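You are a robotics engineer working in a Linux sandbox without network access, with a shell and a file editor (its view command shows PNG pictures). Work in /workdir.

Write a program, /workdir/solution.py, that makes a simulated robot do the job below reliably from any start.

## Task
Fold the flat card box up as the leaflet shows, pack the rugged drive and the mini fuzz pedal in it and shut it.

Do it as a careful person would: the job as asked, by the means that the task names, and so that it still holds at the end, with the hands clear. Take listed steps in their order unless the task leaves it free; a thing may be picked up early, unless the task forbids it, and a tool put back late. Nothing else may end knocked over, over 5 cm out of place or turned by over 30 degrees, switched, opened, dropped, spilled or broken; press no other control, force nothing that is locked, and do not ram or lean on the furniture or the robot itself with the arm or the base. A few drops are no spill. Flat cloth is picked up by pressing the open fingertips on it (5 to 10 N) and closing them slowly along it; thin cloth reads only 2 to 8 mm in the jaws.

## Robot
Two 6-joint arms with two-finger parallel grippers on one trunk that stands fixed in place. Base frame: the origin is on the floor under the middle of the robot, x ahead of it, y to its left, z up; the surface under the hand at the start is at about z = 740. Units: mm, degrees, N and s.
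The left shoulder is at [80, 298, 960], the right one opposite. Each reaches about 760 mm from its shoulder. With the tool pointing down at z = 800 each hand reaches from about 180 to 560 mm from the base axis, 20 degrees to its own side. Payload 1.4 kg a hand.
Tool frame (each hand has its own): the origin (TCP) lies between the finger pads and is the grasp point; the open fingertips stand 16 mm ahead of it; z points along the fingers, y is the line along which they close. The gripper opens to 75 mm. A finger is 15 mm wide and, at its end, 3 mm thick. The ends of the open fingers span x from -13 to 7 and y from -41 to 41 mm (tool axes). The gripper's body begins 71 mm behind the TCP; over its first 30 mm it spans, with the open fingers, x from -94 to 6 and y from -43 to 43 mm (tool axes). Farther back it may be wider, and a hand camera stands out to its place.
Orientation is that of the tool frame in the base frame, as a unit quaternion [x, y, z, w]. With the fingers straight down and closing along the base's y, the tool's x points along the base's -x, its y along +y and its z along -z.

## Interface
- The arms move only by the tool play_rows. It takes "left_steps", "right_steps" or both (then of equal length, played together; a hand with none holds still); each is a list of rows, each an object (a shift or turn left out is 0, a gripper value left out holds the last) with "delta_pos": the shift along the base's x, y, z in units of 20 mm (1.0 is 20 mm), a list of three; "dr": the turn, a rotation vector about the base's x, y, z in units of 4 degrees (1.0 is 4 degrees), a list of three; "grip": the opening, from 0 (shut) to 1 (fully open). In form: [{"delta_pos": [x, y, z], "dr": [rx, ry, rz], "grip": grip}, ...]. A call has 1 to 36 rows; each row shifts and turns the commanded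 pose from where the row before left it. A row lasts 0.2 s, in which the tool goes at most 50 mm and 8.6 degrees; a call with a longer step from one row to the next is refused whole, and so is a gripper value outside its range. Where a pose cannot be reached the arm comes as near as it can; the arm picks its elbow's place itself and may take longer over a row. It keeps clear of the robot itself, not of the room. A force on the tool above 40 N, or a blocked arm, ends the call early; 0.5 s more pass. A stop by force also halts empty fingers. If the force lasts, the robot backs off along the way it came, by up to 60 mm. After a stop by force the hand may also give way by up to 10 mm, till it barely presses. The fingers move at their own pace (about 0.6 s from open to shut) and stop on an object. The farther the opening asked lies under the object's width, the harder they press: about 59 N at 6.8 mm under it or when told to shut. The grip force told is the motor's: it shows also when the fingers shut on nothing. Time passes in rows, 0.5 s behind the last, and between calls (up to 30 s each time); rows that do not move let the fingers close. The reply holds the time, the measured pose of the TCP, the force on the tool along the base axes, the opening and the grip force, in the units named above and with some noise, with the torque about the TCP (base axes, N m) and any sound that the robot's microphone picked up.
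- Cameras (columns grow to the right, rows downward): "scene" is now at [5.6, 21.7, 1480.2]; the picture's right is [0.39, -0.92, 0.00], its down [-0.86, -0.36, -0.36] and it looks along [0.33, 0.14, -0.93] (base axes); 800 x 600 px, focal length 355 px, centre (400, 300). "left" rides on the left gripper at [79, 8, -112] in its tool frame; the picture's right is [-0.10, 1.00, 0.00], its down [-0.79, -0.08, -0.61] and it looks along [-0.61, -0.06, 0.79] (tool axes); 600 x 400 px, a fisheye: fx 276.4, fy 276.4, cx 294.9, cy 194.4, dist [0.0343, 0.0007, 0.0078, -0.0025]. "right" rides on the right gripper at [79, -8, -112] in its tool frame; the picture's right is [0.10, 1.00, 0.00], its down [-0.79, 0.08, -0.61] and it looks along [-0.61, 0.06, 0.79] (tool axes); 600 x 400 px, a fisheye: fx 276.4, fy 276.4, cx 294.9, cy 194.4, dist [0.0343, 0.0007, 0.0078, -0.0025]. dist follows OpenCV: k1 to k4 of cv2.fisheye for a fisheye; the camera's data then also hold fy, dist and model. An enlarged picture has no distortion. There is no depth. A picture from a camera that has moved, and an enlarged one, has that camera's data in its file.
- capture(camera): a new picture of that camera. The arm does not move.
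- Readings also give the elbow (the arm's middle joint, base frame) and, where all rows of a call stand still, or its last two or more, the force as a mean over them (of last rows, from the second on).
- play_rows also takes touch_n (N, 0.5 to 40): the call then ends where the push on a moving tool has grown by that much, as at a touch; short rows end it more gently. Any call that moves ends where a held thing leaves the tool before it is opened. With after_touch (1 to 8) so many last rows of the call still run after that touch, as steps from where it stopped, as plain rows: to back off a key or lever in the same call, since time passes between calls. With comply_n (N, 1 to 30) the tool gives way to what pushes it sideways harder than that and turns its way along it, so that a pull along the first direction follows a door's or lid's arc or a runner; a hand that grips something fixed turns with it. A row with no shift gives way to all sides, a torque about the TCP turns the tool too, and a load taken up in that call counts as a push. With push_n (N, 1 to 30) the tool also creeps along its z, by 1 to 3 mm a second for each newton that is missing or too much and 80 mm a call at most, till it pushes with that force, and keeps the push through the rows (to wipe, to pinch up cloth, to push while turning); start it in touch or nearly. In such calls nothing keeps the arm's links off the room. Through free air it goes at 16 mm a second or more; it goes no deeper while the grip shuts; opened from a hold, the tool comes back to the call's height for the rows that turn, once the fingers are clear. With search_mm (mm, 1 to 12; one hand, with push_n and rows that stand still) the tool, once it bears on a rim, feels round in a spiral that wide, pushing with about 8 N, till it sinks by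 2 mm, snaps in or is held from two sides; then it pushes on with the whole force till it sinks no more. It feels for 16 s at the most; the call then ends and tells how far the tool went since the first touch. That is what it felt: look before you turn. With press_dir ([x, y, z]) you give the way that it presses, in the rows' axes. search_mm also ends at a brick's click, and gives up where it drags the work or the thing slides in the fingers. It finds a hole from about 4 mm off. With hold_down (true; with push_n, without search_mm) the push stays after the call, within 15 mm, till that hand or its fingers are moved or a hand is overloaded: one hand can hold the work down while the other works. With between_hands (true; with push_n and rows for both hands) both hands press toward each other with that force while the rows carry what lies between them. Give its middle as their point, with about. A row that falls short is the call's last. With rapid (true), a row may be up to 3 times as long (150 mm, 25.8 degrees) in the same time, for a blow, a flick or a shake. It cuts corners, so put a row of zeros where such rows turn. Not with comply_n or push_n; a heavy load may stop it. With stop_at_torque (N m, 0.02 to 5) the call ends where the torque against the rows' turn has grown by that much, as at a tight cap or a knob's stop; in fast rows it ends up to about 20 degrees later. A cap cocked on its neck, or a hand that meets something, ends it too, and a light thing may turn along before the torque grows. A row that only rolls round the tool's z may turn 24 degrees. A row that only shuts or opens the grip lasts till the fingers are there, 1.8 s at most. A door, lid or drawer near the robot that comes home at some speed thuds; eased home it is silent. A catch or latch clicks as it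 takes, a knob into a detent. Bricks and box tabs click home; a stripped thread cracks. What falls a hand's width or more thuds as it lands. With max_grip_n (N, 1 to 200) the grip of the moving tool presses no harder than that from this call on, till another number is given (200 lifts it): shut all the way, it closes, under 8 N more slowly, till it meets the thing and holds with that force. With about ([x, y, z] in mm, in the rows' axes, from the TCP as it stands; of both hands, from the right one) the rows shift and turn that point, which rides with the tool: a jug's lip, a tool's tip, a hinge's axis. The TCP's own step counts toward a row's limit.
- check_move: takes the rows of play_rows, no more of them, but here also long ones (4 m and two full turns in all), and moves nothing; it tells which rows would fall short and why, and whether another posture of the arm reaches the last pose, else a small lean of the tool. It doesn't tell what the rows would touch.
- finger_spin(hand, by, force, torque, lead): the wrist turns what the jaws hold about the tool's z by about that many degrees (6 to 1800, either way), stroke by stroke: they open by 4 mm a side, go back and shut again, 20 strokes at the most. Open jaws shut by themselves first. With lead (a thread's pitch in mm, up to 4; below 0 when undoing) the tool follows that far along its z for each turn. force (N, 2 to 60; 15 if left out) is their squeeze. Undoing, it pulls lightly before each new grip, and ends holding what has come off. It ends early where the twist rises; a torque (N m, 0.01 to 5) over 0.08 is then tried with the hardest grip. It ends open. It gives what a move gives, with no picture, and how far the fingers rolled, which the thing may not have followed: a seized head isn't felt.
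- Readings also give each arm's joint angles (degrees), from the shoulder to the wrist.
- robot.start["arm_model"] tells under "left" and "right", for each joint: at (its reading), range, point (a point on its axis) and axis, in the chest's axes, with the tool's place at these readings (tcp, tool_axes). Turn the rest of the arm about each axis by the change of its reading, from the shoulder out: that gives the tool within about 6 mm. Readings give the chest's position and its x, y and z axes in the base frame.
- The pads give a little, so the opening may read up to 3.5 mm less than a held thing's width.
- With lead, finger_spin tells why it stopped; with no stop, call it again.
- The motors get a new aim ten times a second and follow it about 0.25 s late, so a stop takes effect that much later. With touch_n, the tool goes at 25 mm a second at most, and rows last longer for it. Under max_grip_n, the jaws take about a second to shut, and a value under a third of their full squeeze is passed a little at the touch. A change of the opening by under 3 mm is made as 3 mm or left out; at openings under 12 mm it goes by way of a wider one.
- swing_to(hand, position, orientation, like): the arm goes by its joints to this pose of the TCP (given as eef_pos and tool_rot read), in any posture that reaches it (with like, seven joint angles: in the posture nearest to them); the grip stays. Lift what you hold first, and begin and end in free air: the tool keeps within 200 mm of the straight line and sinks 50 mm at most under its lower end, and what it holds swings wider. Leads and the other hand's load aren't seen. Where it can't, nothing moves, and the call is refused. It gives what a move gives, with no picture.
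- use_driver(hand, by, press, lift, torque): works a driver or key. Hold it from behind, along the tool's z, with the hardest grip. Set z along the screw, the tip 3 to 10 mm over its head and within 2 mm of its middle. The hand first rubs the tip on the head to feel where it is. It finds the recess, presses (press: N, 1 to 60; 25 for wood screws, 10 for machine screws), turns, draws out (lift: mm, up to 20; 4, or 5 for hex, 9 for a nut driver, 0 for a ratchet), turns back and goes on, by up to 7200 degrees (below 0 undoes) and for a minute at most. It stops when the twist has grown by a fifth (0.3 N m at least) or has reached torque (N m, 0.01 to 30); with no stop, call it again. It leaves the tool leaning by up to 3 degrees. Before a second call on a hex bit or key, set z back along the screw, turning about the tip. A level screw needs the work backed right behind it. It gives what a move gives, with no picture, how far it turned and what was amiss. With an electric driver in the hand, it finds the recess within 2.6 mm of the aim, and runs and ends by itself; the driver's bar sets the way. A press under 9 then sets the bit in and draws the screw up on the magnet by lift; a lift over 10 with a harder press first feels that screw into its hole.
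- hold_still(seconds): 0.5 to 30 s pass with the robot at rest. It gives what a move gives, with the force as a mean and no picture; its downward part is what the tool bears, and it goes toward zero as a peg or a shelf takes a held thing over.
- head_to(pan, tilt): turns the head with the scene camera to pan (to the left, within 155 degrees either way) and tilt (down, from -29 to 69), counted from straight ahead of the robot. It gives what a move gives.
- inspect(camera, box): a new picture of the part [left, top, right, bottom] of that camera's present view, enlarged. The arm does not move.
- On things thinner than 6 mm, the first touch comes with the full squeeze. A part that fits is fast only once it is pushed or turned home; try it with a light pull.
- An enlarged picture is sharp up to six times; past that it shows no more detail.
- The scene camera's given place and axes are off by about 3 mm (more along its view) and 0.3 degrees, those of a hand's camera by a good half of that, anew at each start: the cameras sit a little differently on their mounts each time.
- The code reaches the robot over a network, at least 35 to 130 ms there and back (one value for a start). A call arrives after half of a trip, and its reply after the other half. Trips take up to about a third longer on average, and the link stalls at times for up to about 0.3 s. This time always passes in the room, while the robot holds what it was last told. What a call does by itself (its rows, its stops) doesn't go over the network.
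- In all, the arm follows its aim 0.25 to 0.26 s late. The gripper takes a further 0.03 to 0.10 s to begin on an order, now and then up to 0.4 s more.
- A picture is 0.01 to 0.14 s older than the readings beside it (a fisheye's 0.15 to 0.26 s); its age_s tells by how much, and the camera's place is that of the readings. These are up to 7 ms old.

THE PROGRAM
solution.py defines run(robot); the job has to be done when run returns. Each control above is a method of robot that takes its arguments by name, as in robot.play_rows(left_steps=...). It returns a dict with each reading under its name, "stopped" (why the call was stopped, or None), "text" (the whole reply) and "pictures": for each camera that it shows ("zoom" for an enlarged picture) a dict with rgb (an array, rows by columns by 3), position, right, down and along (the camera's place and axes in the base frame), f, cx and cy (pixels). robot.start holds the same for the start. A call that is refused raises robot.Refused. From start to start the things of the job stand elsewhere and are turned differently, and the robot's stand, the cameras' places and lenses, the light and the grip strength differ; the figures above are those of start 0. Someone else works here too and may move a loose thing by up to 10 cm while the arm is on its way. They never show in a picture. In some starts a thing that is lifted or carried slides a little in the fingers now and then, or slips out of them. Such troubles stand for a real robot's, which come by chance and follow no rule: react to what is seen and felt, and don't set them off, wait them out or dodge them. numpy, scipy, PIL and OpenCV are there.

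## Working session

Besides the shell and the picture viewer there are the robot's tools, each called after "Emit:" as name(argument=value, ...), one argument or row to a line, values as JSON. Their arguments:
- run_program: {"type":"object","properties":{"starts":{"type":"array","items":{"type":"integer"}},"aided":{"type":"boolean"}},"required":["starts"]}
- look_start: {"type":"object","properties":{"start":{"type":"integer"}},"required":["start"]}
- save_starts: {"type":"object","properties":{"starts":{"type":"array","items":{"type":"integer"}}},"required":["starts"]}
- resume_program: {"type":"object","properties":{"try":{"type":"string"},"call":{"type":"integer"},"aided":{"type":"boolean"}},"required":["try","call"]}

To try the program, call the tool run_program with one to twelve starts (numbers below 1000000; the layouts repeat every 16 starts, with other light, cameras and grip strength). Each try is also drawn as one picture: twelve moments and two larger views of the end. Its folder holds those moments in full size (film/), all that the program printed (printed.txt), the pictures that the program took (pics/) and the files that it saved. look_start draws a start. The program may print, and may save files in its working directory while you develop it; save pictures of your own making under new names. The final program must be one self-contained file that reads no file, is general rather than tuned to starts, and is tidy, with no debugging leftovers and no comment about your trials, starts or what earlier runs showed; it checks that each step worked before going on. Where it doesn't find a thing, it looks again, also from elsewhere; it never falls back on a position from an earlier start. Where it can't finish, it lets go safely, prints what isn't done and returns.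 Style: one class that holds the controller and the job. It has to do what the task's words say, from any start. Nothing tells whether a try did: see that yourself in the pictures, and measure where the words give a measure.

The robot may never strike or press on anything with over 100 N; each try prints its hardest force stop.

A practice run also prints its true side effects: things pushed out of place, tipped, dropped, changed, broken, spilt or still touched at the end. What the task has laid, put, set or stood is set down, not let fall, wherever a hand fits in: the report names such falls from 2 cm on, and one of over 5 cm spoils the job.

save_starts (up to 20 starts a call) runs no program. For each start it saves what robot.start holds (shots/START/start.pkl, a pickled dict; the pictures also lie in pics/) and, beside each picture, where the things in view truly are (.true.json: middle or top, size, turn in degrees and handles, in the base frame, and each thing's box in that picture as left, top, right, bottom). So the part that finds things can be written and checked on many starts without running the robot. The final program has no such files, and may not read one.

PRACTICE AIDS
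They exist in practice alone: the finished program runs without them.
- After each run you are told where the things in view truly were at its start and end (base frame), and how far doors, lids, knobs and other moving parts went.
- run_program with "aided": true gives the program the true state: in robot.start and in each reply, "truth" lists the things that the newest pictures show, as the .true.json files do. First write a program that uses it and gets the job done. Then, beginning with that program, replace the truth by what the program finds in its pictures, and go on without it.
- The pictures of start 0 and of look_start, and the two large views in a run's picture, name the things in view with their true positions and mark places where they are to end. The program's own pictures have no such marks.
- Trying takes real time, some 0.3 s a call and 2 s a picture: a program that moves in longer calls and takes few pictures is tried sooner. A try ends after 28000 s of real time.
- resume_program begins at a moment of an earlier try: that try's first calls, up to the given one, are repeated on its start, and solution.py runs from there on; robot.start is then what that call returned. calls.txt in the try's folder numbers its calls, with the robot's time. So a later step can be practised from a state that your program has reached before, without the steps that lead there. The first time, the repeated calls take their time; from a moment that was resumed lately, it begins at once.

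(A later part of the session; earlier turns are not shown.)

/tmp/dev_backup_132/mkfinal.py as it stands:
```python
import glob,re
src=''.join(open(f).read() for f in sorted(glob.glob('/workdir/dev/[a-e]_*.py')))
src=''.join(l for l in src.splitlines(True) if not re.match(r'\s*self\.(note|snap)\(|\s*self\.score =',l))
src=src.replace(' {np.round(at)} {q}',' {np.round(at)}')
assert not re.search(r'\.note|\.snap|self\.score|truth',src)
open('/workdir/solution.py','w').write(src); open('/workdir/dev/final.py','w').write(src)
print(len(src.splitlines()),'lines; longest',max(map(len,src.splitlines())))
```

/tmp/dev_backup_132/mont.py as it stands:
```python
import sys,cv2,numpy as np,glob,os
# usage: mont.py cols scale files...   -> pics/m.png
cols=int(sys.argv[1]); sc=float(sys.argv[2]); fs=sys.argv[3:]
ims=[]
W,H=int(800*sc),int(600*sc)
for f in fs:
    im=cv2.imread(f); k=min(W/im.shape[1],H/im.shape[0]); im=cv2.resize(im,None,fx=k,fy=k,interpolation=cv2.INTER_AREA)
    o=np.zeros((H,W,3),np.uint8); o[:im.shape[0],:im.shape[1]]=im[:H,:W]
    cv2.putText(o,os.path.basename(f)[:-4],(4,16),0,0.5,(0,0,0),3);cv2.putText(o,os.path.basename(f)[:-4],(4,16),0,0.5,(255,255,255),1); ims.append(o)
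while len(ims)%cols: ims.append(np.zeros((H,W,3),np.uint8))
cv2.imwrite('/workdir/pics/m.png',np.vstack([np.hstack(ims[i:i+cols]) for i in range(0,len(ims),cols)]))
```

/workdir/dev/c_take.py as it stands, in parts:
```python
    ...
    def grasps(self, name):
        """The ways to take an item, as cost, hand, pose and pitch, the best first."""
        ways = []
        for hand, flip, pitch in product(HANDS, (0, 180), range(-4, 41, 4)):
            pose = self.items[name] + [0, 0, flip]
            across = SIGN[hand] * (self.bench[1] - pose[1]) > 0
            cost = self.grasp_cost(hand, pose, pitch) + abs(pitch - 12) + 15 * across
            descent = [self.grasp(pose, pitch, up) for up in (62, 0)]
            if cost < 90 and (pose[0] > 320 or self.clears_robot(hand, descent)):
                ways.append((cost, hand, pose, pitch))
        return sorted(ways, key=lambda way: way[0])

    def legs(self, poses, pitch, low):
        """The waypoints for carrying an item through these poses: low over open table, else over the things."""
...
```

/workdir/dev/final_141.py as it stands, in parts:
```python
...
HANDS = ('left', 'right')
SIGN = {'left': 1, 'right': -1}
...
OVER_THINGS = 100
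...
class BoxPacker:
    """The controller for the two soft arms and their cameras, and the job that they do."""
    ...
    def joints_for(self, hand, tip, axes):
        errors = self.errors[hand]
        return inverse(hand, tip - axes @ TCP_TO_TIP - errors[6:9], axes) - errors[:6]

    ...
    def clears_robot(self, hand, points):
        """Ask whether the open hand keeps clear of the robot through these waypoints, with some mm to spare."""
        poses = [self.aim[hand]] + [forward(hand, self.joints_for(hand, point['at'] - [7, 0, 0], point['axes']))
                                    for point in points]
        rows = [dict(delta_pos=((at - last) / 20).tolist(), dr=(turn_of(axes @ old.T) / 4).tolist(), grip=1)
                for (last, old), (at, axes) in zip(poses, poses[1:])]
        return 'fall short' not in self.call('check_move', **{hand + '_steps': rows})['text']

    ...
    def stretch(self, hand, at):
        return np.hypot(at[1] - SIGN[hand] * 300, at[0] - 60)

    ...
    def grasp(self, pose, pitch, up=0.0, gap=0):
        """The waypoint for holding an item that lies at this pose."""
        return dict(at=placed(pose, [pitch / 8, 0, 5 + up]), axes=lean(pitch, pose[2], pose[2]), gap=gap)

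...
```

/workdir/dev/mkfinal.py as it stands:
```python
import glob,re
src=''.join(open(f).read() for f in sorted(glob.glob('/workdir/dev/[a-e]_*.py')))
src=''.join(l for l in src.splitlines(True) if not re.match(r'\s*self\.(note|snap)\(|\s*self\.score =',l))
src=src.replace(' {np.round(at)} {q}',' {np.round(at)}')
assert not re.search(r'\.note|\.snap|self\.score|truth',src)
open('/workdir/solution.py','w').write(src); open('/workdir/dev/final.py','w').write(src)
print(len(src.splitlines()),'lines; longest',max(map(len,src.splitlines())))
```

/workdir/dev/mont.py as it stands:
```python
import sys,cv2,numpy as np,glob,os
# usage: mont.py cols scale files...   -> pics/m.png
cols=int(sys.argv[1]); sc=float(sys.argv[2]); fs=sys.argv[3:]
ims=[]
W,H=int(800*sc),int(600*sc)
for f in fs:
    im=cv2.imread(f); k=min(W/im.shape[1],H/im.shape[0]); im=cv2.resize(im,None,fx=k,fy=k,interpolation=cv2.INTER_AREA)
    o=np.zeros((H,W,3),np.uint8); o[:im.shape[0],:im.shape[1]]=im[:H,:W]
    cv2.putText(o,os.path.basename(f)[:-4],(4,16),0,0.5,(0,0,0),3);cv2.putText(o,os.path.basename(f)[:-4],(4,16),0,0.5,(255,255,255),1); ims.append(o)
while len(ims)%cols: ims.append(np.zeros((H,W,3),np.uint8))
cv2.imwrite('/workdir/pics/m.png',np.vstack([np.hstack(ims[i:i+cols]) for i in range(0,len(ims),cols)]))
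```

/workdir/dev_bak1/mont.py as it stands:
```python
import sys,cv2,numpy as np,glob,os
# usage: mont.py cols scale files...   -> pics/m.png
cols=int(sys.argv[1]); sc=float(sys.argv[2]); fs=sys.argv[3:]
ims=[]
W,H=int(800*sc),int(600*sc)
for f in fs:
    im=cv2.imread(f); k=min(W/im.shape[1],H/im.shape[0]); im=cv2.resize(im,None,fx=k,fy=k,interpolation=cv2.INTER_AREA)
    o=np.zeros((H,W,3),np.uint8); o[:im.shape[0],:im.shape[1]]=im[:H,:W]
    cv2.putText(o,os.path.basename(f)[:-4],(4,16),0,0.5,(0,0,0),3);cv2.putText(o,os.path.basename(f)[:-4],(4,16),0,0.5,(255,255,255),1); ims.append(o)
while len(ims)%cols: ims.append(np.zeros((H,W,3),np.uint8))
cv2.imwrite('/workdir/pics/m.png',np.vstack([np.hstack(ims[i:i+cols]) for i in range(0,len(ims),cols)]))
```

```bash
cd /workdir && cat dev/a_math.py && cat dev/e_run.py && cat dev/z_dev.py
```

```text
"""Fold a flat mailer box up with two arms, pack a drive and a pedal in it and shut it.

Lengths are in mm, angles in degrees and forces in N."""
import re
from itertools import chain, product

import cv2
import numpy as np
from scipy.ndimage import gaussian_filter1d, map_coordinates
from scipy.optimize import least_squares
from scipy.spatial.transform import Rotation

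TABLE = 740.0
CARD = 3.0
HANDS = ('left', 'right')
SIGN = {'left': 1, 'right': -1}
OTHER = {'left': 'right', 'right': 'left'}
UP = np.array([0.0, 0.0, 1.0])
DOWN = np.diag([-1.0, 1.0, -1.0])
MIRROR = np.diag([1.0, -1.0, 1.0])
PARKED = {hand: np.array([250.0, s * 380, 960]) for hand, s in SIGN.items()}

# The grid on which pictures are laid out as a map of the table.
CELL = 3.0
MAP = np.stack(np.meshgrid(np.arange(90, 850, CELL), np.arange(-480, 560, CELL), TABLE, indexing='ij'), -1)[:, :, 0]

# The arm: six joints in degrees, the right arm being the mirror image of the left one.
JOINT_LOW = np.array([-148.0, -88, 19, -88, 2, -118])
JOINT_HIGH = np.array([173.0, 118, 175, 88, 178, 118])
STIFFNESS = np.array([80.0, 80, 80, 10, 10, 10])
BACKLASH = np.array([0.18, 0.07, 0.0, 0.14, 0.15, 0.14])
WRIST_TO_TCP = np.array([44.0, 0.0, 166.3])
TCP_TO_TIP = np.array([-3.0, 0.0, 16.0])
FLEX = np.array([0.3, 0.3, 0.15])

# Spheres round the hand (middle from the fingertip in tool axes, radius), and the trunk's upper front edge (x, z).
HAND_HULL = np.array([[89, 0, -145, 29], [-55, 0, -205, 48], [0, 50, -97, 18], [0, -50, -97, 18], [-82, 0, -105, 45],
                      [4, 0, 0, 23], [-3, 0, -56, 34], [0, 35, -99, 18],
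                      [4, 0, 0, 23], [-3, 0, -56, 34], [0, -35, -99, 18]])
BODY_CORNER = np.array([146.0, 859.0])


def turn(vector):
    """Rotation matrix of a rotation vector in degrees."""
    return cv2.Rodrigues(np.radians(np.asarray(vector, float)))[0]


def turn_of(matrix):
    return Rotation.from_matrix(matrix).as_rotvec(degrees=True)


def rx(angle):
    return turn([angle, 0, 0])


def ry(angle):
    return turn([0, angle, 0])


def rz(angle):
    return turn([0, 0, angle])


def cosd(angle):
    return np.cos(np.radians(angle))


def sind(angle):
    return np.sin(np.radians(angle))


def atand(y, x):
    return np.degrees(np.arctan2(y, x))


def wrap(angle, period=360):
    return (angle + period / 2) % period - period / 2


def links(hand, q):
    """Shoulder, elbow, the two wrist points and the TCP, and the tool's axes."""
    axes = rz(-q[0])
    points = [np.array([60.0, 300.0, 960.0]) + axes @ [20, 0, 0]]
    for angle, link in ((q[1], [0, 0, 264]), (q[2] - 90, [245, 0, 60]), (q[3] - 90, [0, 0, -74])):
        axes = axes @ ry(angle)
        points.append(points[-1] + axes @ link)
    axes = axes @ rx(q[4] - 90) @ rz(q[5]) @ DOWN
    points = np.array(points + [points[-1] + axes @ WRIST_TO_TCP])
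    if hand == 'right':
        return points @ MIRROR, MIRROR @ axes @ MIRROR
    return points, axes


def forward(hand, q):
    points, axes = links(hand, q)
    return points[-1], axes


def inverse(hand, tcp, axes):
    """Joint angles for a TCP pose; NaN where the arm is too short."""
    if hand == 'right':
        tcp, axes = MIRROR @ tcp, MIRROR @ axes @ MIRROR
    wrist = tcp - axes @ WRIST_TO_TCP - [60, 300, 960]
    swing = -atand(wrist[1], wrist[0])
    m = rz(swing) @ axes @ DOWN
    pitch, roll, spin = atand(m[0, 2], m[2, 2]), atand(-m[1, 2], np.hypot(m[1, 0], m[1, 1])), atand(m[1, 0], m[1, 1])
    x, _, z = rz(swing) @ wrist - [20, 0, 0] + ry(pitch) @ [0, 0, 74]
    reach, upper, fore = np.hypot(x, z), 264.0, np.hypot(245, 60)
    if not 30 < reach < upper + fore:
        return np.full(6, np.nan)
    lift = atand(x, z) - np.degrees(np.arccos((upper**2 + reach**2 - fore**2) / (2 * upper * reach)))
    bend = 180 + atand(60, 245) - np.degrees(np.arccos((upper**2 + fore**2 - reach**2) / (2 * upper * fore)))
    return np.array([swing, lift, bend, pitch - lift - bend + 180, roll + 90, spin])


def jacobian(hand, q):
    """Millimetres of the fingertip for each degree of a joint."""
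    def tip(angles):
        tcp, axes = forward(hand, angles)
        return tcp + axes @ TCP_TO_TIP
    here = tip(q)
    return np.array([(tip(q + step) - here) / 0.01 for step in 0.01 * np.eye(6)]).T


def friction(q):
    """Degrees by which the joints trail their commands; the shoulder's grows with the weight that it bears."""
    points, axes = links('left', np.r_[0, q[1:]])
    x = points[:, 0] - points[0, 0]
    load = 9.81e-3 * (1.47 * x[1] / 2 + 0.98 * (x[1] + x[2]) / 2 + 0.87 * x[3] + 0.7 * (x[3] + 75 * axes[0, 2]))
    return np.array([0.41, 0.5 + 0.125 * abs(load), 1.1, 1.3, 1.0, 0.85])


def hand_hull(tip, axes, gap):
    return tip + HAND_HULL[:, :3] @ axes.T + np.outer([0] * 5 + [1] * 3 + [-1] * 3, gap / 2 * axes[:, 1])


def body_gap(tip, axes, gap=0):
    """Distance between a hand and the robot's trunk."""
    hull = hand_hull(tip, axes, gap)
    return (np.linalg.norm(np.maximum(hull[:, ::2] - BODY_CORNER, 0), axis=1) - HAND_HULL[:, 3]).min()


def project(camera, points):
    """Pixel indices of points in the base frame."""
    x, y, z = np.moveaxis((np.asarray(points, float) - camera['position']) @ camera['axes'], -1, 0)
    if camera.get('model') == 'fisheye':
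        radius = np.hypot(x, y) + 1e-9
        angle = np.minimum(np.arctan2(radius, z), 1.6)
        scale = angle * np.polyval(np.r_[camera['dist'][::-1], 1], angle**2) / radius
    else:
        scale = 1 / np.maximum(z, 1.0)
    return np.stack([camera['cx'] - 0.5 + camera['f'] * x * scale,
                     camera['cy'] - 0.5 + camera.get('fy', camera['f']) * y * scale], -1)


def sample(image, pixels, outside=0.0):
    return map_coordinates(image, [pixels[..., 1], pixels[..., 0]], order=1, cval=outside)


def on_map(points):
    """Where points of the base frame lie in a map of the table, as column and row."""
    return (np.asarray(points)[..., 1::-1] - MAP[0, 0, 1::-1]) / CELL


def covered(polygons, margin=0):
    """The map of what lies within margin mm of these convex polygons."""
    mask = np.ones(MAP.shape[:2], np.uint8)
    for corners in polygons:
        cv2.fillConvexPoly(mask, cv2.convexHull(np.int32(np.rint(on_map(corners)))), 0)
    return distances(mask) <= margin


def distances(free):
    return CELL * cv2.distanceTransform(np.uint8(free), cv2.DIST_L2, 5)



    # ---- the job

    def attempt(self, what, act, check, tries=3):
        """Repeat a step until a look with the hands clear shows it done."""
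        for _ in range(tries):
            try:
                act()
            except (RuntimeError, self.robot.Refused) as trouble:
                print(f'{what}: {trouble}')
            self.withdraw()
            if check():
                return
        raise RuntimeError(f'{what} did not work')

    def survey(self):
        self.park(*HANDS)
        self.find_blank()
        for name in ITEMS:
            self.find_item(name)
        self.map_table()
        self.choose_bench()
        for hand in HANDS:
            self.calibrate(hand, VIEWS[:4])

    def make_room(self, within=(12, 20, 6)):
        """See that the blank lies on the bench, with no item in the hands' way."""
        def act():
            names = sorted(filter(self.in_the_way, ITEMS), key=lambda name: self.items[name][0])
            if names:
                self.set_aside(names[0])
            else:
                self.drag_blank()

        def ready():
            flat = LID + FRONT * int(self.folds['front'] < 10) if self.folds['left side'] else PANELS
            self.box = self.search(self.look(), 'card', box_solids(self.folds), flat, self.bench, 350, 90)
            self.find_box(flat)
            for name in ITEMS:
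                self.find_item(name)
            return bool(np.all(abs(self.box - self.bench) < within)) and not any(map(self.in_the_way, ITEMS))
        if not ready():
            self.attempt('making room for the blank', act, ready, 14)

    def prepare(self):
        self.make_room((7, 8, 3))
        for hand in HANDS:
            self.calibrate(hand, VIEWS[2:])

    def see_sides(self):
        self.find_box(LID + FRONT)
        camera = self.look(self.on_box(0, 0, 30), 270)
        for part, hand in product((' side', ' front ear', ' back ear'), HANDS):
            self.folds[hand + part] = self.fluted_angle(camera, hand + part) or 0

    def raise_side(self, hand):
        def act():
            self.make_room()
            if self.folds[hand + ' side'] < 15:
                lifted = self.pry(hand, (0, SIGN[hand] * 135), -90 * SIGN[hand], 0, 18)
                self.withdraw()
                self.find_box(LID + FRONT)
                if not lifted:
                    return
            self.fold_side(hand)

        def check():
            enough = 85 if self.folds[hand + ' side'] > 62 else 88
            self.see_sides()
            return self.folds[hand + ' side'] > enough
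        self.attempt(f'folding the {hand} side up', act, check, 9)

    def turn_ears_in(self, hand):
        """An ear that stays well short of square is swept once more: the rising wall would lift it and its side."""
        ears = ((1, hand + ' back ear'), (-1, hand + ' front ear'))[::SIGN[hand]]

        def act():
            self.make_room()
            self.hold_floor(OTHER[hand], -8, -22 * SIGN[hand], 33, 15)
            for end, name in ears:
                if self.folds[name] < 80:
                    self.fold_ear(hand, end)

        def check():
            enough = {name: 70 if self.folds[name] > 60 else 80 for _, name in ears}
            self.see_sides()
            return all(self.folds[name] >= enough[name] for name in enough)
        self.attempt(f'turning the {hand} ears in', act, check, 4)

    def straighten_sides(self):
        """The front wall is creased against the sides' edges, so they must stand upright."""
        def upright():
            self.see_sides()
            return self.folds[hand + ' side'] > 72
        self.see_sides()
        for hand in HANDS:
            if self.folds[hand + ' side'] < 88:
                self.attempt(f'righting the {hand} side', lambda: self.nudge_side(hand), upright)

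    def build_front(self):
        def act():
            self.make_room((9, 20, 6))
            self.straighten_sides()
            if self.folds['front'] > 14 or self.on_box(-157.7, 10)[0] < self.edge - 25:
                self.raise_front(self.folds['front'])
            elif self.pry('left', (-157.7, 10), 0, -90, 34):
                self.withdraw()
                self.find_box(LID)
                self.raise_front()

        def raised():
            seen = self.outlined_angles(self.find_box(LID), FRONT, front=range(0, 91, 5), top=(0, self.folds['top']))
            self.folds.update(front=seen['front'], top=self.folds['top'] * (seen['front'] > 30))
            return self.folds['top'] > 0

        def locked():
            self.find_box(LID)
            return self.clicks > 1 and self.straddle_wall()
        self.attempt('folding the front wall up', act, raised, 9)
        self.attempt('locking the front wall', self.lock_front, locked, 6)
        self.folds.update({'front': 89, 'top': 85, 'inner': 95, 'left side': 89, 'right side': 89})
        self.withdraw()
        self.find_box(LID + FRONT)

    def see_lid(self, back=(BACK_AT_REST,), lid=range(-6, 70, 3)):
        camera = self.find_box(TRAY, (50, 0, 50), 380)
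        self.folds.update(self.outlined_angles(camera, LID, back=back, lid=lid))
        return camera

    def build_sides(self):
        for hand in HANDS:
            self.raise_side(hand)

    def build_ears(self):
        for hand in HANDS[::-1]:
            self.turn_ears_in(hand)

    def see_back(self):
        """Look at the lid, still straight; a back wall that has once stood upright rests at a known angle."""
        if self.folds['back'] > 40:
            return self.see_lid(lid=range(-6, 10, 3))
        return self.see_lid(range(0, 60, 2), (0,))

    def square_tray(self, within):
        """Bring a tray that has strayed back to the bench."""
        if np.any(abs(self.box - self.bench) > within):
            self.take_tray()
            self.release_tray()
            self.withdraw()
            self.find_box(TRAY, (50, 0, 50), 380)

    def build_back(self):
        def bent():
            self.see_back()
            return self.folds['back'] > 5
        self.choose_bench(20)
        self.attempt('bending the back wall', self.bend_back, bent)

    def build_lid(self):
        def folded_in(flap):
            camera = self.see_back()
            for hand in HANDS:
                self.folds[hand + ' wing'] = self.fluted_angle(camera, hand + ' wing') or 0
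            if self.folds['flap'] < flap:
                self.folds.update(self.outlined_angles(camera, LID, flap=range(0, 100, 4)))
            return min(self.folds['left wing'], self.folds['right wing']) > 86 and self.folds['flap'] >= flap

        def fold():
            self.square_tray((12, 15, 5))
            self.see_back()
            self.fold_lid_parts()
        self.attempt('folding the wings and the flap in', fold, lambda: folded_in(44), 4)
        self.attempt('creasing the flap', self.crease_flap, lambda: folded_in(68))

    def fill(self):
        for name in ITEMS:
            def packed():
                self.see_lid()
                self.find_item(name)
                return self.is_packed(name)
            self.find_item(name)
            self.attempt(f'packing the {name}', lambda: self.pack(name), packed, 5)

    def close(self):
        def act():
            if self.folds['lid'] > 78:
                self.press_lid()
            else:
                self.square_tray((30, 30, 12))
                self.shut_lid()

        def shut():
            if self.sight_item('pedal', self.see_lid(), self.items['pedal'], 30):
                return False
            self.folds.update(back=88, flap=86)
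            self.travel(right=self.spot((-25, -135, 90), lean(15, 90, 90), 75))
            self.folds.update(self.outlined_angles(self.hand_view('right'), ('lid', 'left side'), lid=range(60, 95, 2)))
            self.park('right')
            return self.folds['lid'] >= 88
        self.attempt('shutting the lid', act, shut, 5)

    def stages(self):
        return {'finding the things': self.survey, 'laying the blank within reach': self.prepare,
                'the sides': self.build_sides, 'the ears': self.build_ears, 'the front wall': self.build_front,
                'the back wall': self.build_back, 'the wings and the flap': self.build_lid, 'packing': self.fill,
                'shutting the lid': self.close}

    def work(self):
        """Go through the stages; where one fails, let go and tell what is not done."""
        stages = self.stages()
        try:
            for name in list(stages):
                stages[name]()
                del stages[name]
            print('The box is folded, packed and shut.')
        except (RuntimeError, self.robot.Refused) as trouble:
            print(f'Stopped, as {trouble}. Not done: {"; ".join(stages)}.')
            self.withdraw()


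def run(robot):
    BoxPacker(robot).work()

STRICT=False; WATCH={}; TRIES=None
import sys, pickle, base64, traceback, zlib
np.set_printoptions(precision=1, suppress=True, linewidth=220)
SHORT={'left side':'ls','right side':'rs','left front ear':'lf','right front ear':'rf','left back ear':'lb','right back ear':'rb','front wall':'F','wall top':'T','inner wall':'I','back wall':'B','lid':'L','lid flap':'fl','left lid wing':'lw','right lid wing':'rw'}
def hull(h,q,g=0):
    L,A=links(h,q); M=MIRROR if h=='right' else np.eye(3); f=M@rz(-q[0])@ry(q[1]+q[2]+q[3]-180)@[40,0,0]; t=L[4]+A@TCP_TO_TIP
    S=[(L[2],40),(L[3],40),(L[2]+f,45),(L[3]+f,45),((L[2]+L[3])/2+f,45),(.25*L[1]+.75*L[2],35)]+[(t+A@p,r) for p,r in (([-41,0,-145],36),([-65,0,-102],45),([-18,0,-102],45),([-25,g/2,-60],28),([-5,g/2,-25],14),([82,SIGN[h]*8,-128],28),([-25,-g/2,-60],28),([-5,-g/2,-25],14))]
    return np.array([p for p,r in S]),np.array([r for p,r in S])
def clearance(ql,qr,gl=0,gr=0):
    (a,ra),(b,rb)=hull('left',ql,gl),hull('right',qr,gr); g=np.linalg.norm(a[:,None]-b,axis=2)-ra[:,None]-rb
    return round(g.min()),*map(int,np.unravel_index(g.argmin(),g.shape))
class Dev(BoxPacker):
    def clear(self,track):
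        n=max(map(len,track.values())); out=[]
        for lead in (0,1):
            def row(h,k):
                q,g,p=track[h][k] if h in track else (self.joints(h),self.opening[h],self.push[h])
                w=np.clip((q-(track[h][k-1][0] if k else self.joints(h)))/.08,-1,1) if h in track else np.zeros(6)
                return q+lead*self.lead(h,q,w,p),g
            out.append(min(clearance(l[0],r[0],l[1],r[1]) for l,r in ((row('left',k),row('right',k)) for k in range(n))))
        return out
    def play(self,track,*a):
        c=self.clear(track)
        if c[0][0]<12 or c[1][0]<0: self.note('CLEAR',c)
        return super().play(track,*a)
    def __init__(self, robot):
        super().__init__(robot)
        self.n=0; self.truth={t['name']:t for t in robot.start.get('truth') or []}; self.states={}; self.shots=[]
        self.out=open('log.txt','w'); self.seen={}; self.done=[]
        if STATE:
            self.__dict__.update(pickle.loads(zlib.decompress(base64.b64decode(STATE))))
            if self.room is not None: self.room=np.float32(self.room); self.berth=self.room*0+80 if self.berth is None else np.float32(self.berth)
    def note(self,*a):
        print(self.n,*[round(x,1) if isinstance(x,float) else x for x in a],file=self.out,flush=True)
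    def dump(self,full=False):
        d={k:v for k,v in self.__dict__.items() if k not in('robot','now','out','states','shots')}
        for k in 'room','berth':
            if d[k] is not None: d[k]=np.uint8(np.clip(d[k],0,80)) if full else None
        if d['overview']: d['overview']={k:v for k,v in d['overview'].items() if np.ndim(v)<2 or k=='axes'}
        return pickle.dumps(d)
    def mark(self,name):
        self.states[name]=(self.n,self.dump(True)); pickle.dump(self.states,open('states.pkl','wb')); self.note('=== MARK',name,'t',self.now['t'])
    def call(self,name,**kw):
        r=super().call(name,**kw); self.n+=1
        if r['stopped']: self.note('STOPPED',r['stopped'])
        extra=[l for l in r['text'].split('\n') if not l.startswith(('t:','left_','right_','left joints','right joints','chest','head pan','taken','stops so far','stopped in')) and 'times; it has' not in l]
        if extra: self.note('TEXT',extra)
        if STRICT and (r['stopped'] and 'left the tool' not in r['stopped'] or 'leant' in r['text'] or 'out of reach' in r['text']): raise RuntimeError('stop')
        if r.get('pictures'):
            self.seen={t['name']:t for t in r.get('truth') or []}; self.truth.update(self.seen)
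            for k,c in r['pictures'].items():
                self.shots.append(dict(n=self.n,cam=k,truth=self.seen,now={a:b for a,b in self.now.items() if a not in('pictures','truth','text')},state=self.dump()))
            pickle.dump(self.shots,open('shots.pkl','wb'))
        return r
    def move(self,*a,**kw):
        super().move(*a,**kw); r=self.now
        if VERBOSE:
            for h in HANDS:
                if h in kw:
                    w=[x for x in (kw[h] if isinstance(kw[h],list) else [kw[h]]) if 'at' in x]
                    p=self.tip(h)[0]; B=rz(self.box[2]) if self.box is not None else np.eye(3)
                    self.note('  mv',sys._getframe(1).f_code.co_name.replace('bear_on','lock_front'),h[0],self.in_box(p) if self.box is not None else p,'err',(p-w[-1]['at'])@B if w else '','F',np.array(r[h+'_ft_force'])@B,'w',r[h+'_gripper_width'])
        if sys._getframe(1).f_code.co_name in WATCH: self.snap('',*WATCH[sys._getframe(1).f_code.co_name])
    def attempt(self,what,act,check,*a):
        def act2():
            self.k=getattr(self,'k',0)+1; self.mark(f'a{self.k}'); self.note('TRY',what)
            try: act()
            except RuntimeError as e: self.note('TROUBLE',[(f.name,f.lineno) for f in traceback.extract_tb(e.__traceback__)][1:],repr(e)); self.snap('trouble'); raise
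        def check2():
            ok=check(); self.note('CHECK',what,ok if not isinstance(ok,dict) else 'pic',self.versus()); return ok
        return super().attempt(what,act2,check2,*([TRIES] if TRIES else a))
    def versus(self):
        N={'front wall':'front','wall top':'top','inner wall':'inner','back wall':'back','lid flap':'flap','left lid wing':'left wing','right lid wing':'right wing'}
        out=[]
        for k,v in SHORT.items():
            t=self.truth.get('flat card box '+k); e=self.folds[N.get(k,k)]
            if (t and abs(t['now'])>2 or e): out.append(f"{v}={t['now'] if t else 0:.0f}/{e:.0f}")
        b=self.truth.get('flat card box')
        if b and self.box is not None: out.append(f"box {self.box} err {self.box-[*b['centre'][:2],b['yaw']+90]} t{b['tilt']}")
        return ' '.join(out)
    def job(self,until=None):
        for stage in self.stages().values():
            n=stage.__name__
            if n in self.done: continue
            self.mark(n)
            if n==until: return
            stage(); self.done.append(n)
    def tell(self,full=False):
        b=self.seen.get('flat card box'); now={SHORT[k[14:]]:round(t['now']) for k,t in sorted(self.seen.items()) if k[14:] in SHORT}
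        if b: now['box']=f"{[int(x) for x in b['centre']]},{b['yaw']+90:.0f},t{b['tilt']}"
        old=self.__dict__.setdefault('told',{}); out=' '.join(f'{k}={v}' for k,v in now.items() if v!=(0 if full else old.get(k,0))); old.update(now); return out
    def fin(self,h,finger=0):
        p,A=self.tip(h); return self.in_box(p+finger*A[:,1]*self.now[h+'_gripper_width']/2),np.array(self.now[h+'_ft_force'])@rz(self.box[2])
    def cheat(self):
        self.look(self.on_box(0,0,20),330); t=self.seen.get('flat card box')
        if t: self.box=np.array([*t['centre'][:2],t['yaw']+90])+self.off
        self.note('CHEAT',self.tell(True))
    def peek(self,at=(0,0,20),span=330):
        self.look(self.on_box(*at),span); return self.tell()
    def snap(self,label='',at=(0,0,20),span=330,cam=None,box=None):
        if cam and box: self.call('inspect',camera=cam,box=box)
        elif cam: self.call('capture',camera=cam)
        else: self.look(self.on_box(*at),span)
        self.note('SNAP',label,self.tell())

def run(robot):
    d=Dev(robot)
    try: experiment(d)
    except Exception as e: d.note('EXC',[(f.name,f.lineno) for f in traceback.extract_tb(e.__traceback__)][1:],repr(e)); print('EXC')
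    d.mark('end')
```

```bash
cd /workdir && cat > solution.py <<'EOF'
import numpy as np
def run(robot):
    def show(tag, r):
        print(tag, 'pos', r['left_eef_pos'], 'F', r['left_ft_force'], 'q', r['left_joint angles'], r['stopped'])
    show('at stop', robot.start)
    print(robot.start['text'][:600])
    robot.capture(camera='left')
    robot.inspect(camera='scene', box=[200, 80, 440, 260])
    # the same in-and-out motion in free air, well above everything
    show('up', robot.play_rows(left_steps=[dict(delta_pos=[0, 0, 0.5])] * 4))
    for k in range(3):
        show('down', robot.play_rows(left_steps=[dict(delta_pos=[0, 0, -0.5])] * 1))
    robot.capture(camera='left')
    robot.inspect(camera='scene', box=[200, 80, 440, 260])
EOF
```

```text
(no output)
```

Emit:
resume_program(
  try="141_start1034",
  call=640,
)

```text
start 1034: the program ran to its end; ended at 1139 s after 8 calls; force stops 3, the hardest at 40 N; side effects: none; picture: runs/142_start1034/film.png
truly, at the start (base frame, mm): flat card box middle [507.0, 239.0, 741.0], turned -146.0 degrees; rugged drive middle [594.0, -88.0, 749.0], turned -5.0 degrees; flat card box inside top [508.0, 238.0, 743.0], turned -146.0 degrees; mini fuzz pedal middle [470.0, -59.0, 756.0], turned -80.0 degrees; cleaner bottle cap middle [391.0, -320.0, 748.0], turned 90.0 degrees; caddy middle [514.0, -500.0, 766.0], turned -90.0 degrees; cracked roller middle [475.0, -700.0, 747.0], turned -90.0 degrees; duster middle [536.0, -244.0, 756.0], its own corners [[522.0, -128.0, 742.0], [463.0, -217.0, 741.0], [452.0, -337.0, 741.0], [604.0, -250.0, 741.0]], 29% lying open; flat card box inner wall middle [430.0, 353.0, 741.0], turned to 0.0 degrees (shut 90.0, open 0.0); head cleaner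 bottle middle [645.0, -335.0, 780.0], turned -90.0 degrees; flat card box wall top middle [444.0, 333.0, 741.0], turned to 0.0 degrees (shut 90.0, open 0.0); folded teal t-shirt middle [514.0, 557.0, 771.0], turned -89.0 degrees; flat card box right front ear middle [363.0, 251.0, 741.0], turned to -0.0 degrees (shut 90.0, open 0.0); flat card box front wall middle [458.0, 312.0, 741.0], turned to -0.0 degrees (shut 90.0, open 0.0); folded teal t-shirt middle [523.0, 562.0, 750.0], turned -91.0 degrees; cover nut middle [560.0, -792.0, 844.0], turned -90.0 degrees
truly, at the end (base frame, mm): flat card box middle [407.0, 72.0, 741.0], turned -89.0 degrees; rugged drive middle [646.0, 401.0, 749.0], turned 82.0 degrees; flat card box inside top [409.0, 72.0, 743.0], turned -89.0 degrees; mini fuzz pedal middle [383.0, -211.0, 756.0], turned -75.0 degrees; folded teal t-shirt middle [514.0, 557.0, 771.0], turned -89.0 degrees; folded teal t-shirt middle [523.0, 562.0, 750.0], turned -91.0 degrees; flat card box left lid wing middle [534.0, 160.0, 830.0], turned to 96.7 degrees (shut 90.0, open 0.0); flat card box left back ear middle [467.0, 140.0, 762.0], turned to 94.9 degrees (shut 90.0, open 0.0); flat card box left side middle [405.0, 164.0, 763.0], turned to 90.9 degrees (shut 90.0, open 0.0); cleaner bottle cap middle [391.0, -320.0, 748.0], turned 90.0 degrees; teal t-shirt middle [799.0, 570.0, 775.0], its own corners (two of the hem, then the upper outer ends) [[718.0, 575.0, 742.0], [794.0, 593.0, 741.0], [815.0, 472.0, 741.0], [738.0, 643.0, 743.0]], the middle of its top edge [890.0, 518.0, 742.0], 17% lying open; flat card box lid middle [545.0, 75.0, 817.0], turned to 4.4 degrees (shut 90.0, open 0.0); flat card box lid flap middle [577.0, 75.0, 878.0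], turned to 75.2 degrees (shut 90.0, open 0.0); flat card box back wall middle [489.0, 74.0, 757.0], turned to 44.0 degrees (shut 90.0, open 0.0); flat card box wall top middle [343.0, 71.0, 785.0], turned to 81.5 degrees (shut 90.0, open 0.0); flat card box front wall middle [340.0, 71.0, 763.0], turned to 89.4 degrees (shut 90.0, open 0.0)
truly, parts that move: flat card box inner wall turns from 90 (shut) to 0 (open) degrees: 0 at the start, -0.9 to 110 on the way, 97.4 at the end; flat card box wall top turns from 90 (shut) to 0 (open) degrees: 0 at the start, -1.1 to 98.8 on the way, 81.5 at the end; flat card box right front ear turns from 90 (shut) to 0 (open) degrees: -0 at the start, -65.5 to 156.2 on the way, 89.5 at the end; flat card box front wall turns from 90 (shut) to 0 (open) degrees: -0 at the start, -3.5 to 91.4 on the way, 89.4 at the end; flat card box right side turns from 90 (shut) to 0 (open) degrees: 0 at the start, -0.1 to 157 on the way, 89.3 at the end; flat card box left front ear turns from 90 (shut) to 0 (open) degrees: -0 at the start, -55.8 to 157.8 on the way, 89.6 at the end; flat card box right back ear turns from 90 (shut) to 0 (open) degrees: 0 at the start, -65.4 to 164.8 on the way, 94.8 at the end; flat card box back wall turns from 90 (shut) to 0 (open) degrees: 0 at the start, -0.3 to 90.8 on the way, 44 at the end
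at stop pos [592.0, 398.9, 863.7] F [11.0, 2.1, 1.0] q [-11.8, 68.1, 0.0, 24.8, 70.9, 80.1, -22.9] stopped in row 8 (left hand): the force on the tool passed its limit at 40 N (the readings are from after the stop); the commanded pose is now the measured one
t: 1135.1
left_eef_pos: [592.0, 398.9, 863.7]
left_tool_rot: [0.109, 0.98, -0.04, 0.16]
left_ft_force: [11.0, 2.1, 1.0]
left_wrist_torque: [-0.01, 0.16, 0.01]
left_gripper_width: 74.6
left_finger_force: 0.1
left_joint angles: [-11.8, 68.1, 0.0, 24.8, 70.9, 80.1, -22.9]
left_elbow: [318.9, 353.9, 1059.0]
right_eef_pos: [249.0, -380.0, 980.5]
right_tool_rot: [0.014, 1.0, 0.005, 0.006]
right_ft_force: [0.5, 0.8, -0.1]
right_wrist_torque: [0.01, -0.01, 0.03]
right_gripper_width: 64.8
right_finger_force: 0.0
right_joint angles: [-19.7, -6.0, 0.0, 110.0, 75.5, 89.2, -18.1]
right_elbow: [52.9, -297.0
up pos [571.7, 394.4, 846.4] F [-11.9, -2.7, -2.9] q [-11.7, 68.9, 0.0, 26.7, 73.9, 80.2, -22.9] stopped in row 3 (left hand): the force on the tool passed its limit at 40 N (the readings are from after the stop); the commanded pose is now the measured one
down pos [563.4, 392.4, 825.0] F [17.4, 4.5, 0.0] q [-11.7, 69.2, 0.0, 31.0, 71.8, 80.2, -22.9] None
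down pos [567.4, 393.4, 816.8] F [17.9, 4.1, -1.2] q [-11.7, 68.6, 0.0, 34.1, 68.3, 80.2, -22.9] None
down pos [566.4, 393.6, 805.8] F [18.8, 3.9, -0.3] q [-11.8, 68.6, 0.0, 36.7, 65.9, 80.2, -22.9] None
```

```bash
cd /workdir && cp dev/final_141.py solution.py && cmp solution.py dev/final.py && echo restored
```

```text
restored
```

```bash
cd /workdir && ls runs/142_start1034/pics | tail -12; python3 dev/mont.py 2 0.8 $(ls runs/142_start1034/pics/*.png | tail -4)
```

```text
701_left.json
701_left.png
702_zoom.json
702_zoom.png
707_left.json
707_left.png
708_zoom.json
708_zoom.png
```

View /workdir/pics/m.png

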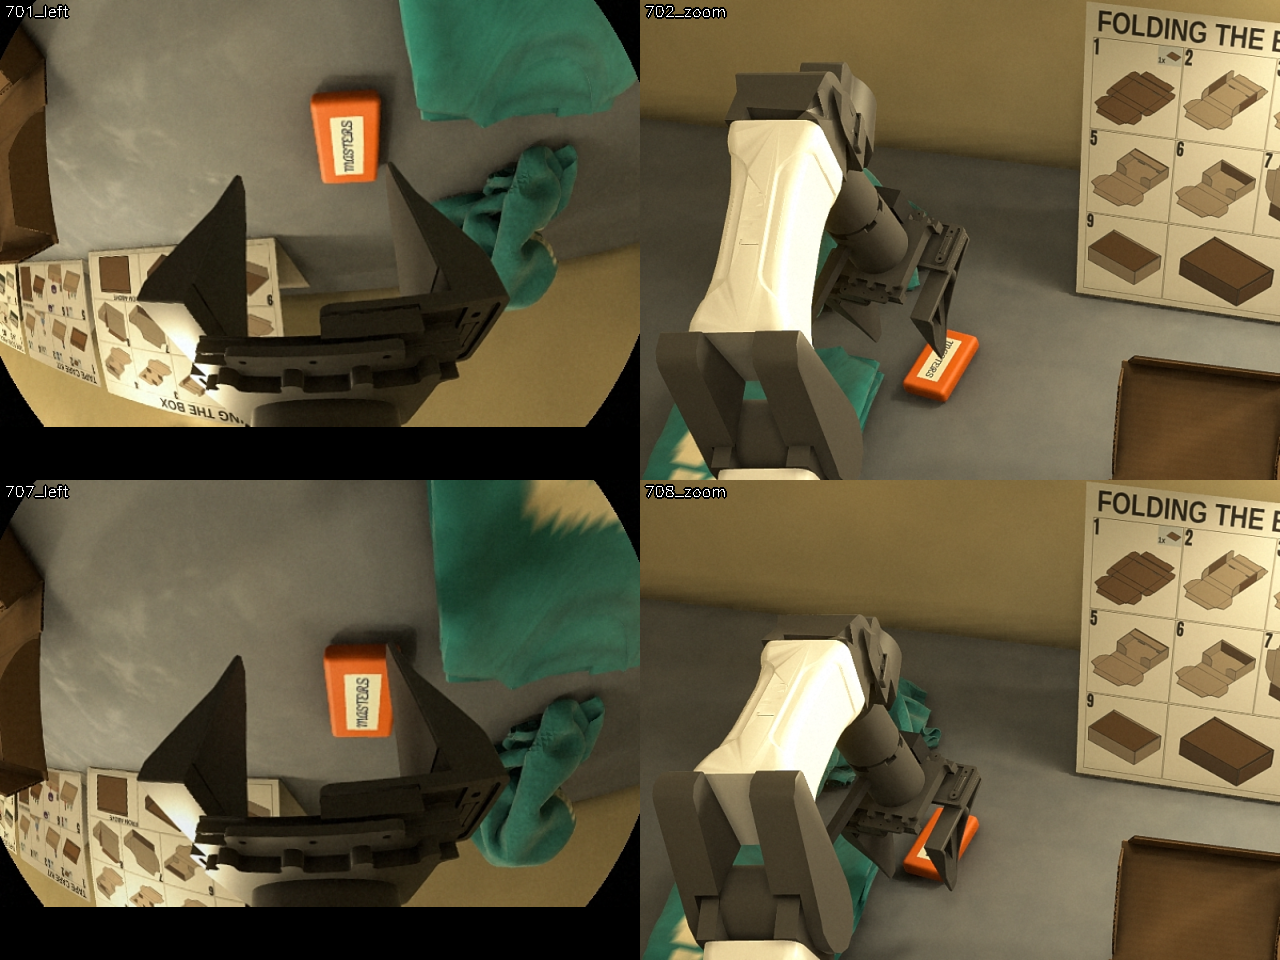

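```bash
cd /workdir && cat > /tmp/t1.py <<'EOF'
import numpy as np, glob, re
G={}; exec(open('/workdir/dev/final_141.py').read(),G); globals().update(G)
now={h+k:v for h in HANDS for k,v in (('_eef_pos',[300,SIGN[h]*300,1000]),('_tool_rot',[0,1,0,0]))}
class R: start=now
b=BoxPacker(R)
def bend(h,pose,p,up):
    g=b.grasp(np.array(pose,float),p,up); return b.joints_for(h,g['at'],g['axes'])[2]
print('OVER',OVER_THINGS, 'stretch', b.stretch('left',(646,401)))
for p in range(20,45,4): print(p,[round(bend('left',(646,401,-8),p,u),1) for u in (0,32,62,OVER_THINGS)])
rows=[]
for f in sorted(glob.glob('/workdir/runs/1[2-4]*_start*/log.txt')):
    for l in open(f):
        m=re.match(r"\d+ pack (\w+) (\S+) (left|right) \[(.*?)\] (-?\d+)",l)
        if m:
            pose=[float(x) for x in m[4].split()]
            rows.append((round(bend(m[3],pose,int(m[5]),62),1),f.split('/')[3],int(f.split('start')[1].split('/')[0])%16,m[1],m[2],m[3],pose,int(m[5]),round(b.stretch(m[3],pose))))
print(len(rows))
for r in sorted(rows)[:25]: print(r)
EOF
python3 /tmp/t1.py; grep -h " aside " runs/13[5-9]*/log.txt | head -5 | cut -c1-250; echo; for f in runs/13[0-9]*/log.txt; do n=$(grep -c "STOPPED.*force" $f); [ $n -gt 0 ] && echo $f $n; done
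```

```text
OVER 100 stretch 594.6402273644123
20 [np.float64(nan), np.float64(nan), np.float64(nan), np.float64(nan)]
24 [np.float64(21.0), np.float64(nan), np.float64(nan), np.float64(nan)]
28 [np.float64(43.5), np.float64(40.8), np.float64(35.9), np.float64(21.8)]
32 [np.float64(55.1), np.float64(53.4), np.float64(50.4), np.float64(44.1)]
36 [np.float64(64.0), np.float64(62.7), np.float64(60.5), np.float64(55.9)]
40 [np.float64(71.2), np.float64(70.4), np.float64(68.7), np.float64(65.0)]
44 [np.float64(77.4), np.float64(77.0), np.float64(75.6), np.float64(72.6)]
60
(np.float64(23.8), '135_start90', 10, 'drive', '16.0', 'left', [652.3, 405.3, -9.5], 28, 602)
(np.float64(25.4), '128_start46', 14, 'drive', '4.0', 'right', [584.1, -127.0, 13.6], 16, 552)
(np.float64(33.9), '128_start58', 10, 'drive', '16.0', 'left', [651.1, 405.4, 10.6], 28, 600)
(np.float64(36.7), '126_start39', 7, 'drive', '30.8', 'right', [628.7, -123.4, -28.6], 36, 595)
(np.float64(40.2), '126_start44', 12, 'drive', '0.0', 'right', [571.4, -216.7, 63.0], 12, 518)
(np.float64(40.6), '128_start49', 1, 'drive', '16.0', 'right', [613.9, -99.9, -0.4], 28, 589)
(np.float64(42.1), '126_start37', 5, 'drive', '16.0', 'left', [627.7, 469.6, 16.8], 28, 592)
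(np.float64(49.5), '128_start48', 0, 'drive', '12.0', 'right', [585.3, -102.2, 0.7], 24, 561)
(np.float64(50.2), '135_start60', 12, 'drive', '7.7', 'right', [569.6, -221.2, 63.2], 16, 516)
(np.float64(53.5), '135_start66', 2, 'drive', '4.0', 'right', [548.9, -118.4, 40.0], 16, 522)
(np.float64(62.3), '126_start41', 9, 'drive', '4.0', 'right', [508.5, -164.6, -91.2], 16, 468)
(np.float64(64.2), '135_start57', 9, 'drive', '4.0', 'right', [502.6, -159.5, 268.7], 16, 464)
(np.float64(69.6), '135_start56', 8, 'pedal', '0.0', 'left', [518.2, 416.2, -25.6], 12, 473)
(np.float64(72.9), '128_start46', 14, 'drive', '0.0', 'right', [500.2, -141.6, 14.5], 12, 468)
(np.float64(73.9), '126_start40', 8, 'pedal', '0.0', 'left', [507.3, 426.8, -4.8], 12, 465)
(np.float64(74.4), '135_start62', 14, 'drive', '0.0', 'right', [496.3, -140.8, 14.2], 12, 464)
(np.float64(75.8), '135_start59', 11, 'drive', '0.0', 'right', [498.6, -159.9, 37.1], 12, 460)
(np.float64(77.1), '128_start51', 3, 'drive', '0.0', 'left', [500.1, 427.2, 16.1], 12, 458)
(np.float64(77.5), '128_start38', 6, 'drive', '0.0', 'left', [514.8, 344.7, 6.3], 12, 457)
(np.float64(80.4), '128_start45', 13, 'drive', '1.0', 'right', [483.4, -149.0, 34.2], 12, 450)
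(np.float64(80.4), '132_start45', 13, 'drive', '1.0', 'right', [483.4, -149.0, 34.1], 12, 450)
(np.float64(81.7), '135_start61', 13, 'drive', '0.6', 'right', [481.7, -154.8, 34.1], 12, 446)
(np.float64(81.8), '128_start50', 2, 'drive', '30.8', 'right', [498.3, -152.9, 38.0], 16, 462)
(np.float64(90.8), '128_start47', 15, 'drive', '0.0', 'left', [471.9, 389.0, 12.4], 12, 421)
(np.float64(94.8), '126_start43', 11, 'drive', '3.0', 'right', [451.6, -180.5, 16.2], 12, 409)
43 aside pedal 11.9 ('right', array([476.9, -60. ,  10.2]), 12, [array([ 387. , -237. ,   -9.1])])
67 aside drive 120 None
79 aside drive 154.4 ('left', array([523.3, -69.6, 265.3]), 36, [array([648. , 411. ,  -9.3])])
70 aside pedal 45.4 ('left', array([316.3, -26.1,  22. ]), 12, [array([522. , 420. , -25.4])])
96 aside drive 55.7 ('left', array([453.5,   7.7,  21. ]), 16, [array([279. , 420. ,  48.7])])

runs/135_start106/log.txt 1
runs/135_start56/log.txt 1
runs/135_start59/log.txt 1
runs/137_start1015/log.txt 1
```

```bash
cd /workdir && python3 - <<'EOF'
p='dev/c_take.py'; s=open(p).read()
old="""            if cost < 90 and (pose[0] > 320 or self.clears_robot(hand, descent)):
                ways.append((cost, hand, pose, pitch))
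"""
new="""            if cost < 90 and (pose[0] > 320 or self.clears_robot(hand, descent)):
                # A nearly straight arm reads its own friction as a large force.
                elbow = self.joints_for(hand, descent[0]['at'], descent[0]['axes'])[2]
                ways.append((cost + max(45 - elbow, 0), hand, pose, pitch))
"""
assert s.count(old)==1
open(p,'w').write(s.replace(old,new))
EOF
python3 dev/mkfinal.py; diff dev/final_141.py solution.py; python3 -m py_compile solution.py && cp solution.py dev/final_143.py
```

```text
1816 lines; longest 120
961c961,963
<                 ways.append((cost, hand, pose, pitch))
---
>                 # A nearly straight arm reads its own friction as a large force.
>                 elbow = self.joints_for(hand, descent[0]['at'], descent[0]['axes'])[2]
>                 ways.append((cost + max(45 - elbow, 0), hand, pose, pitch))
```

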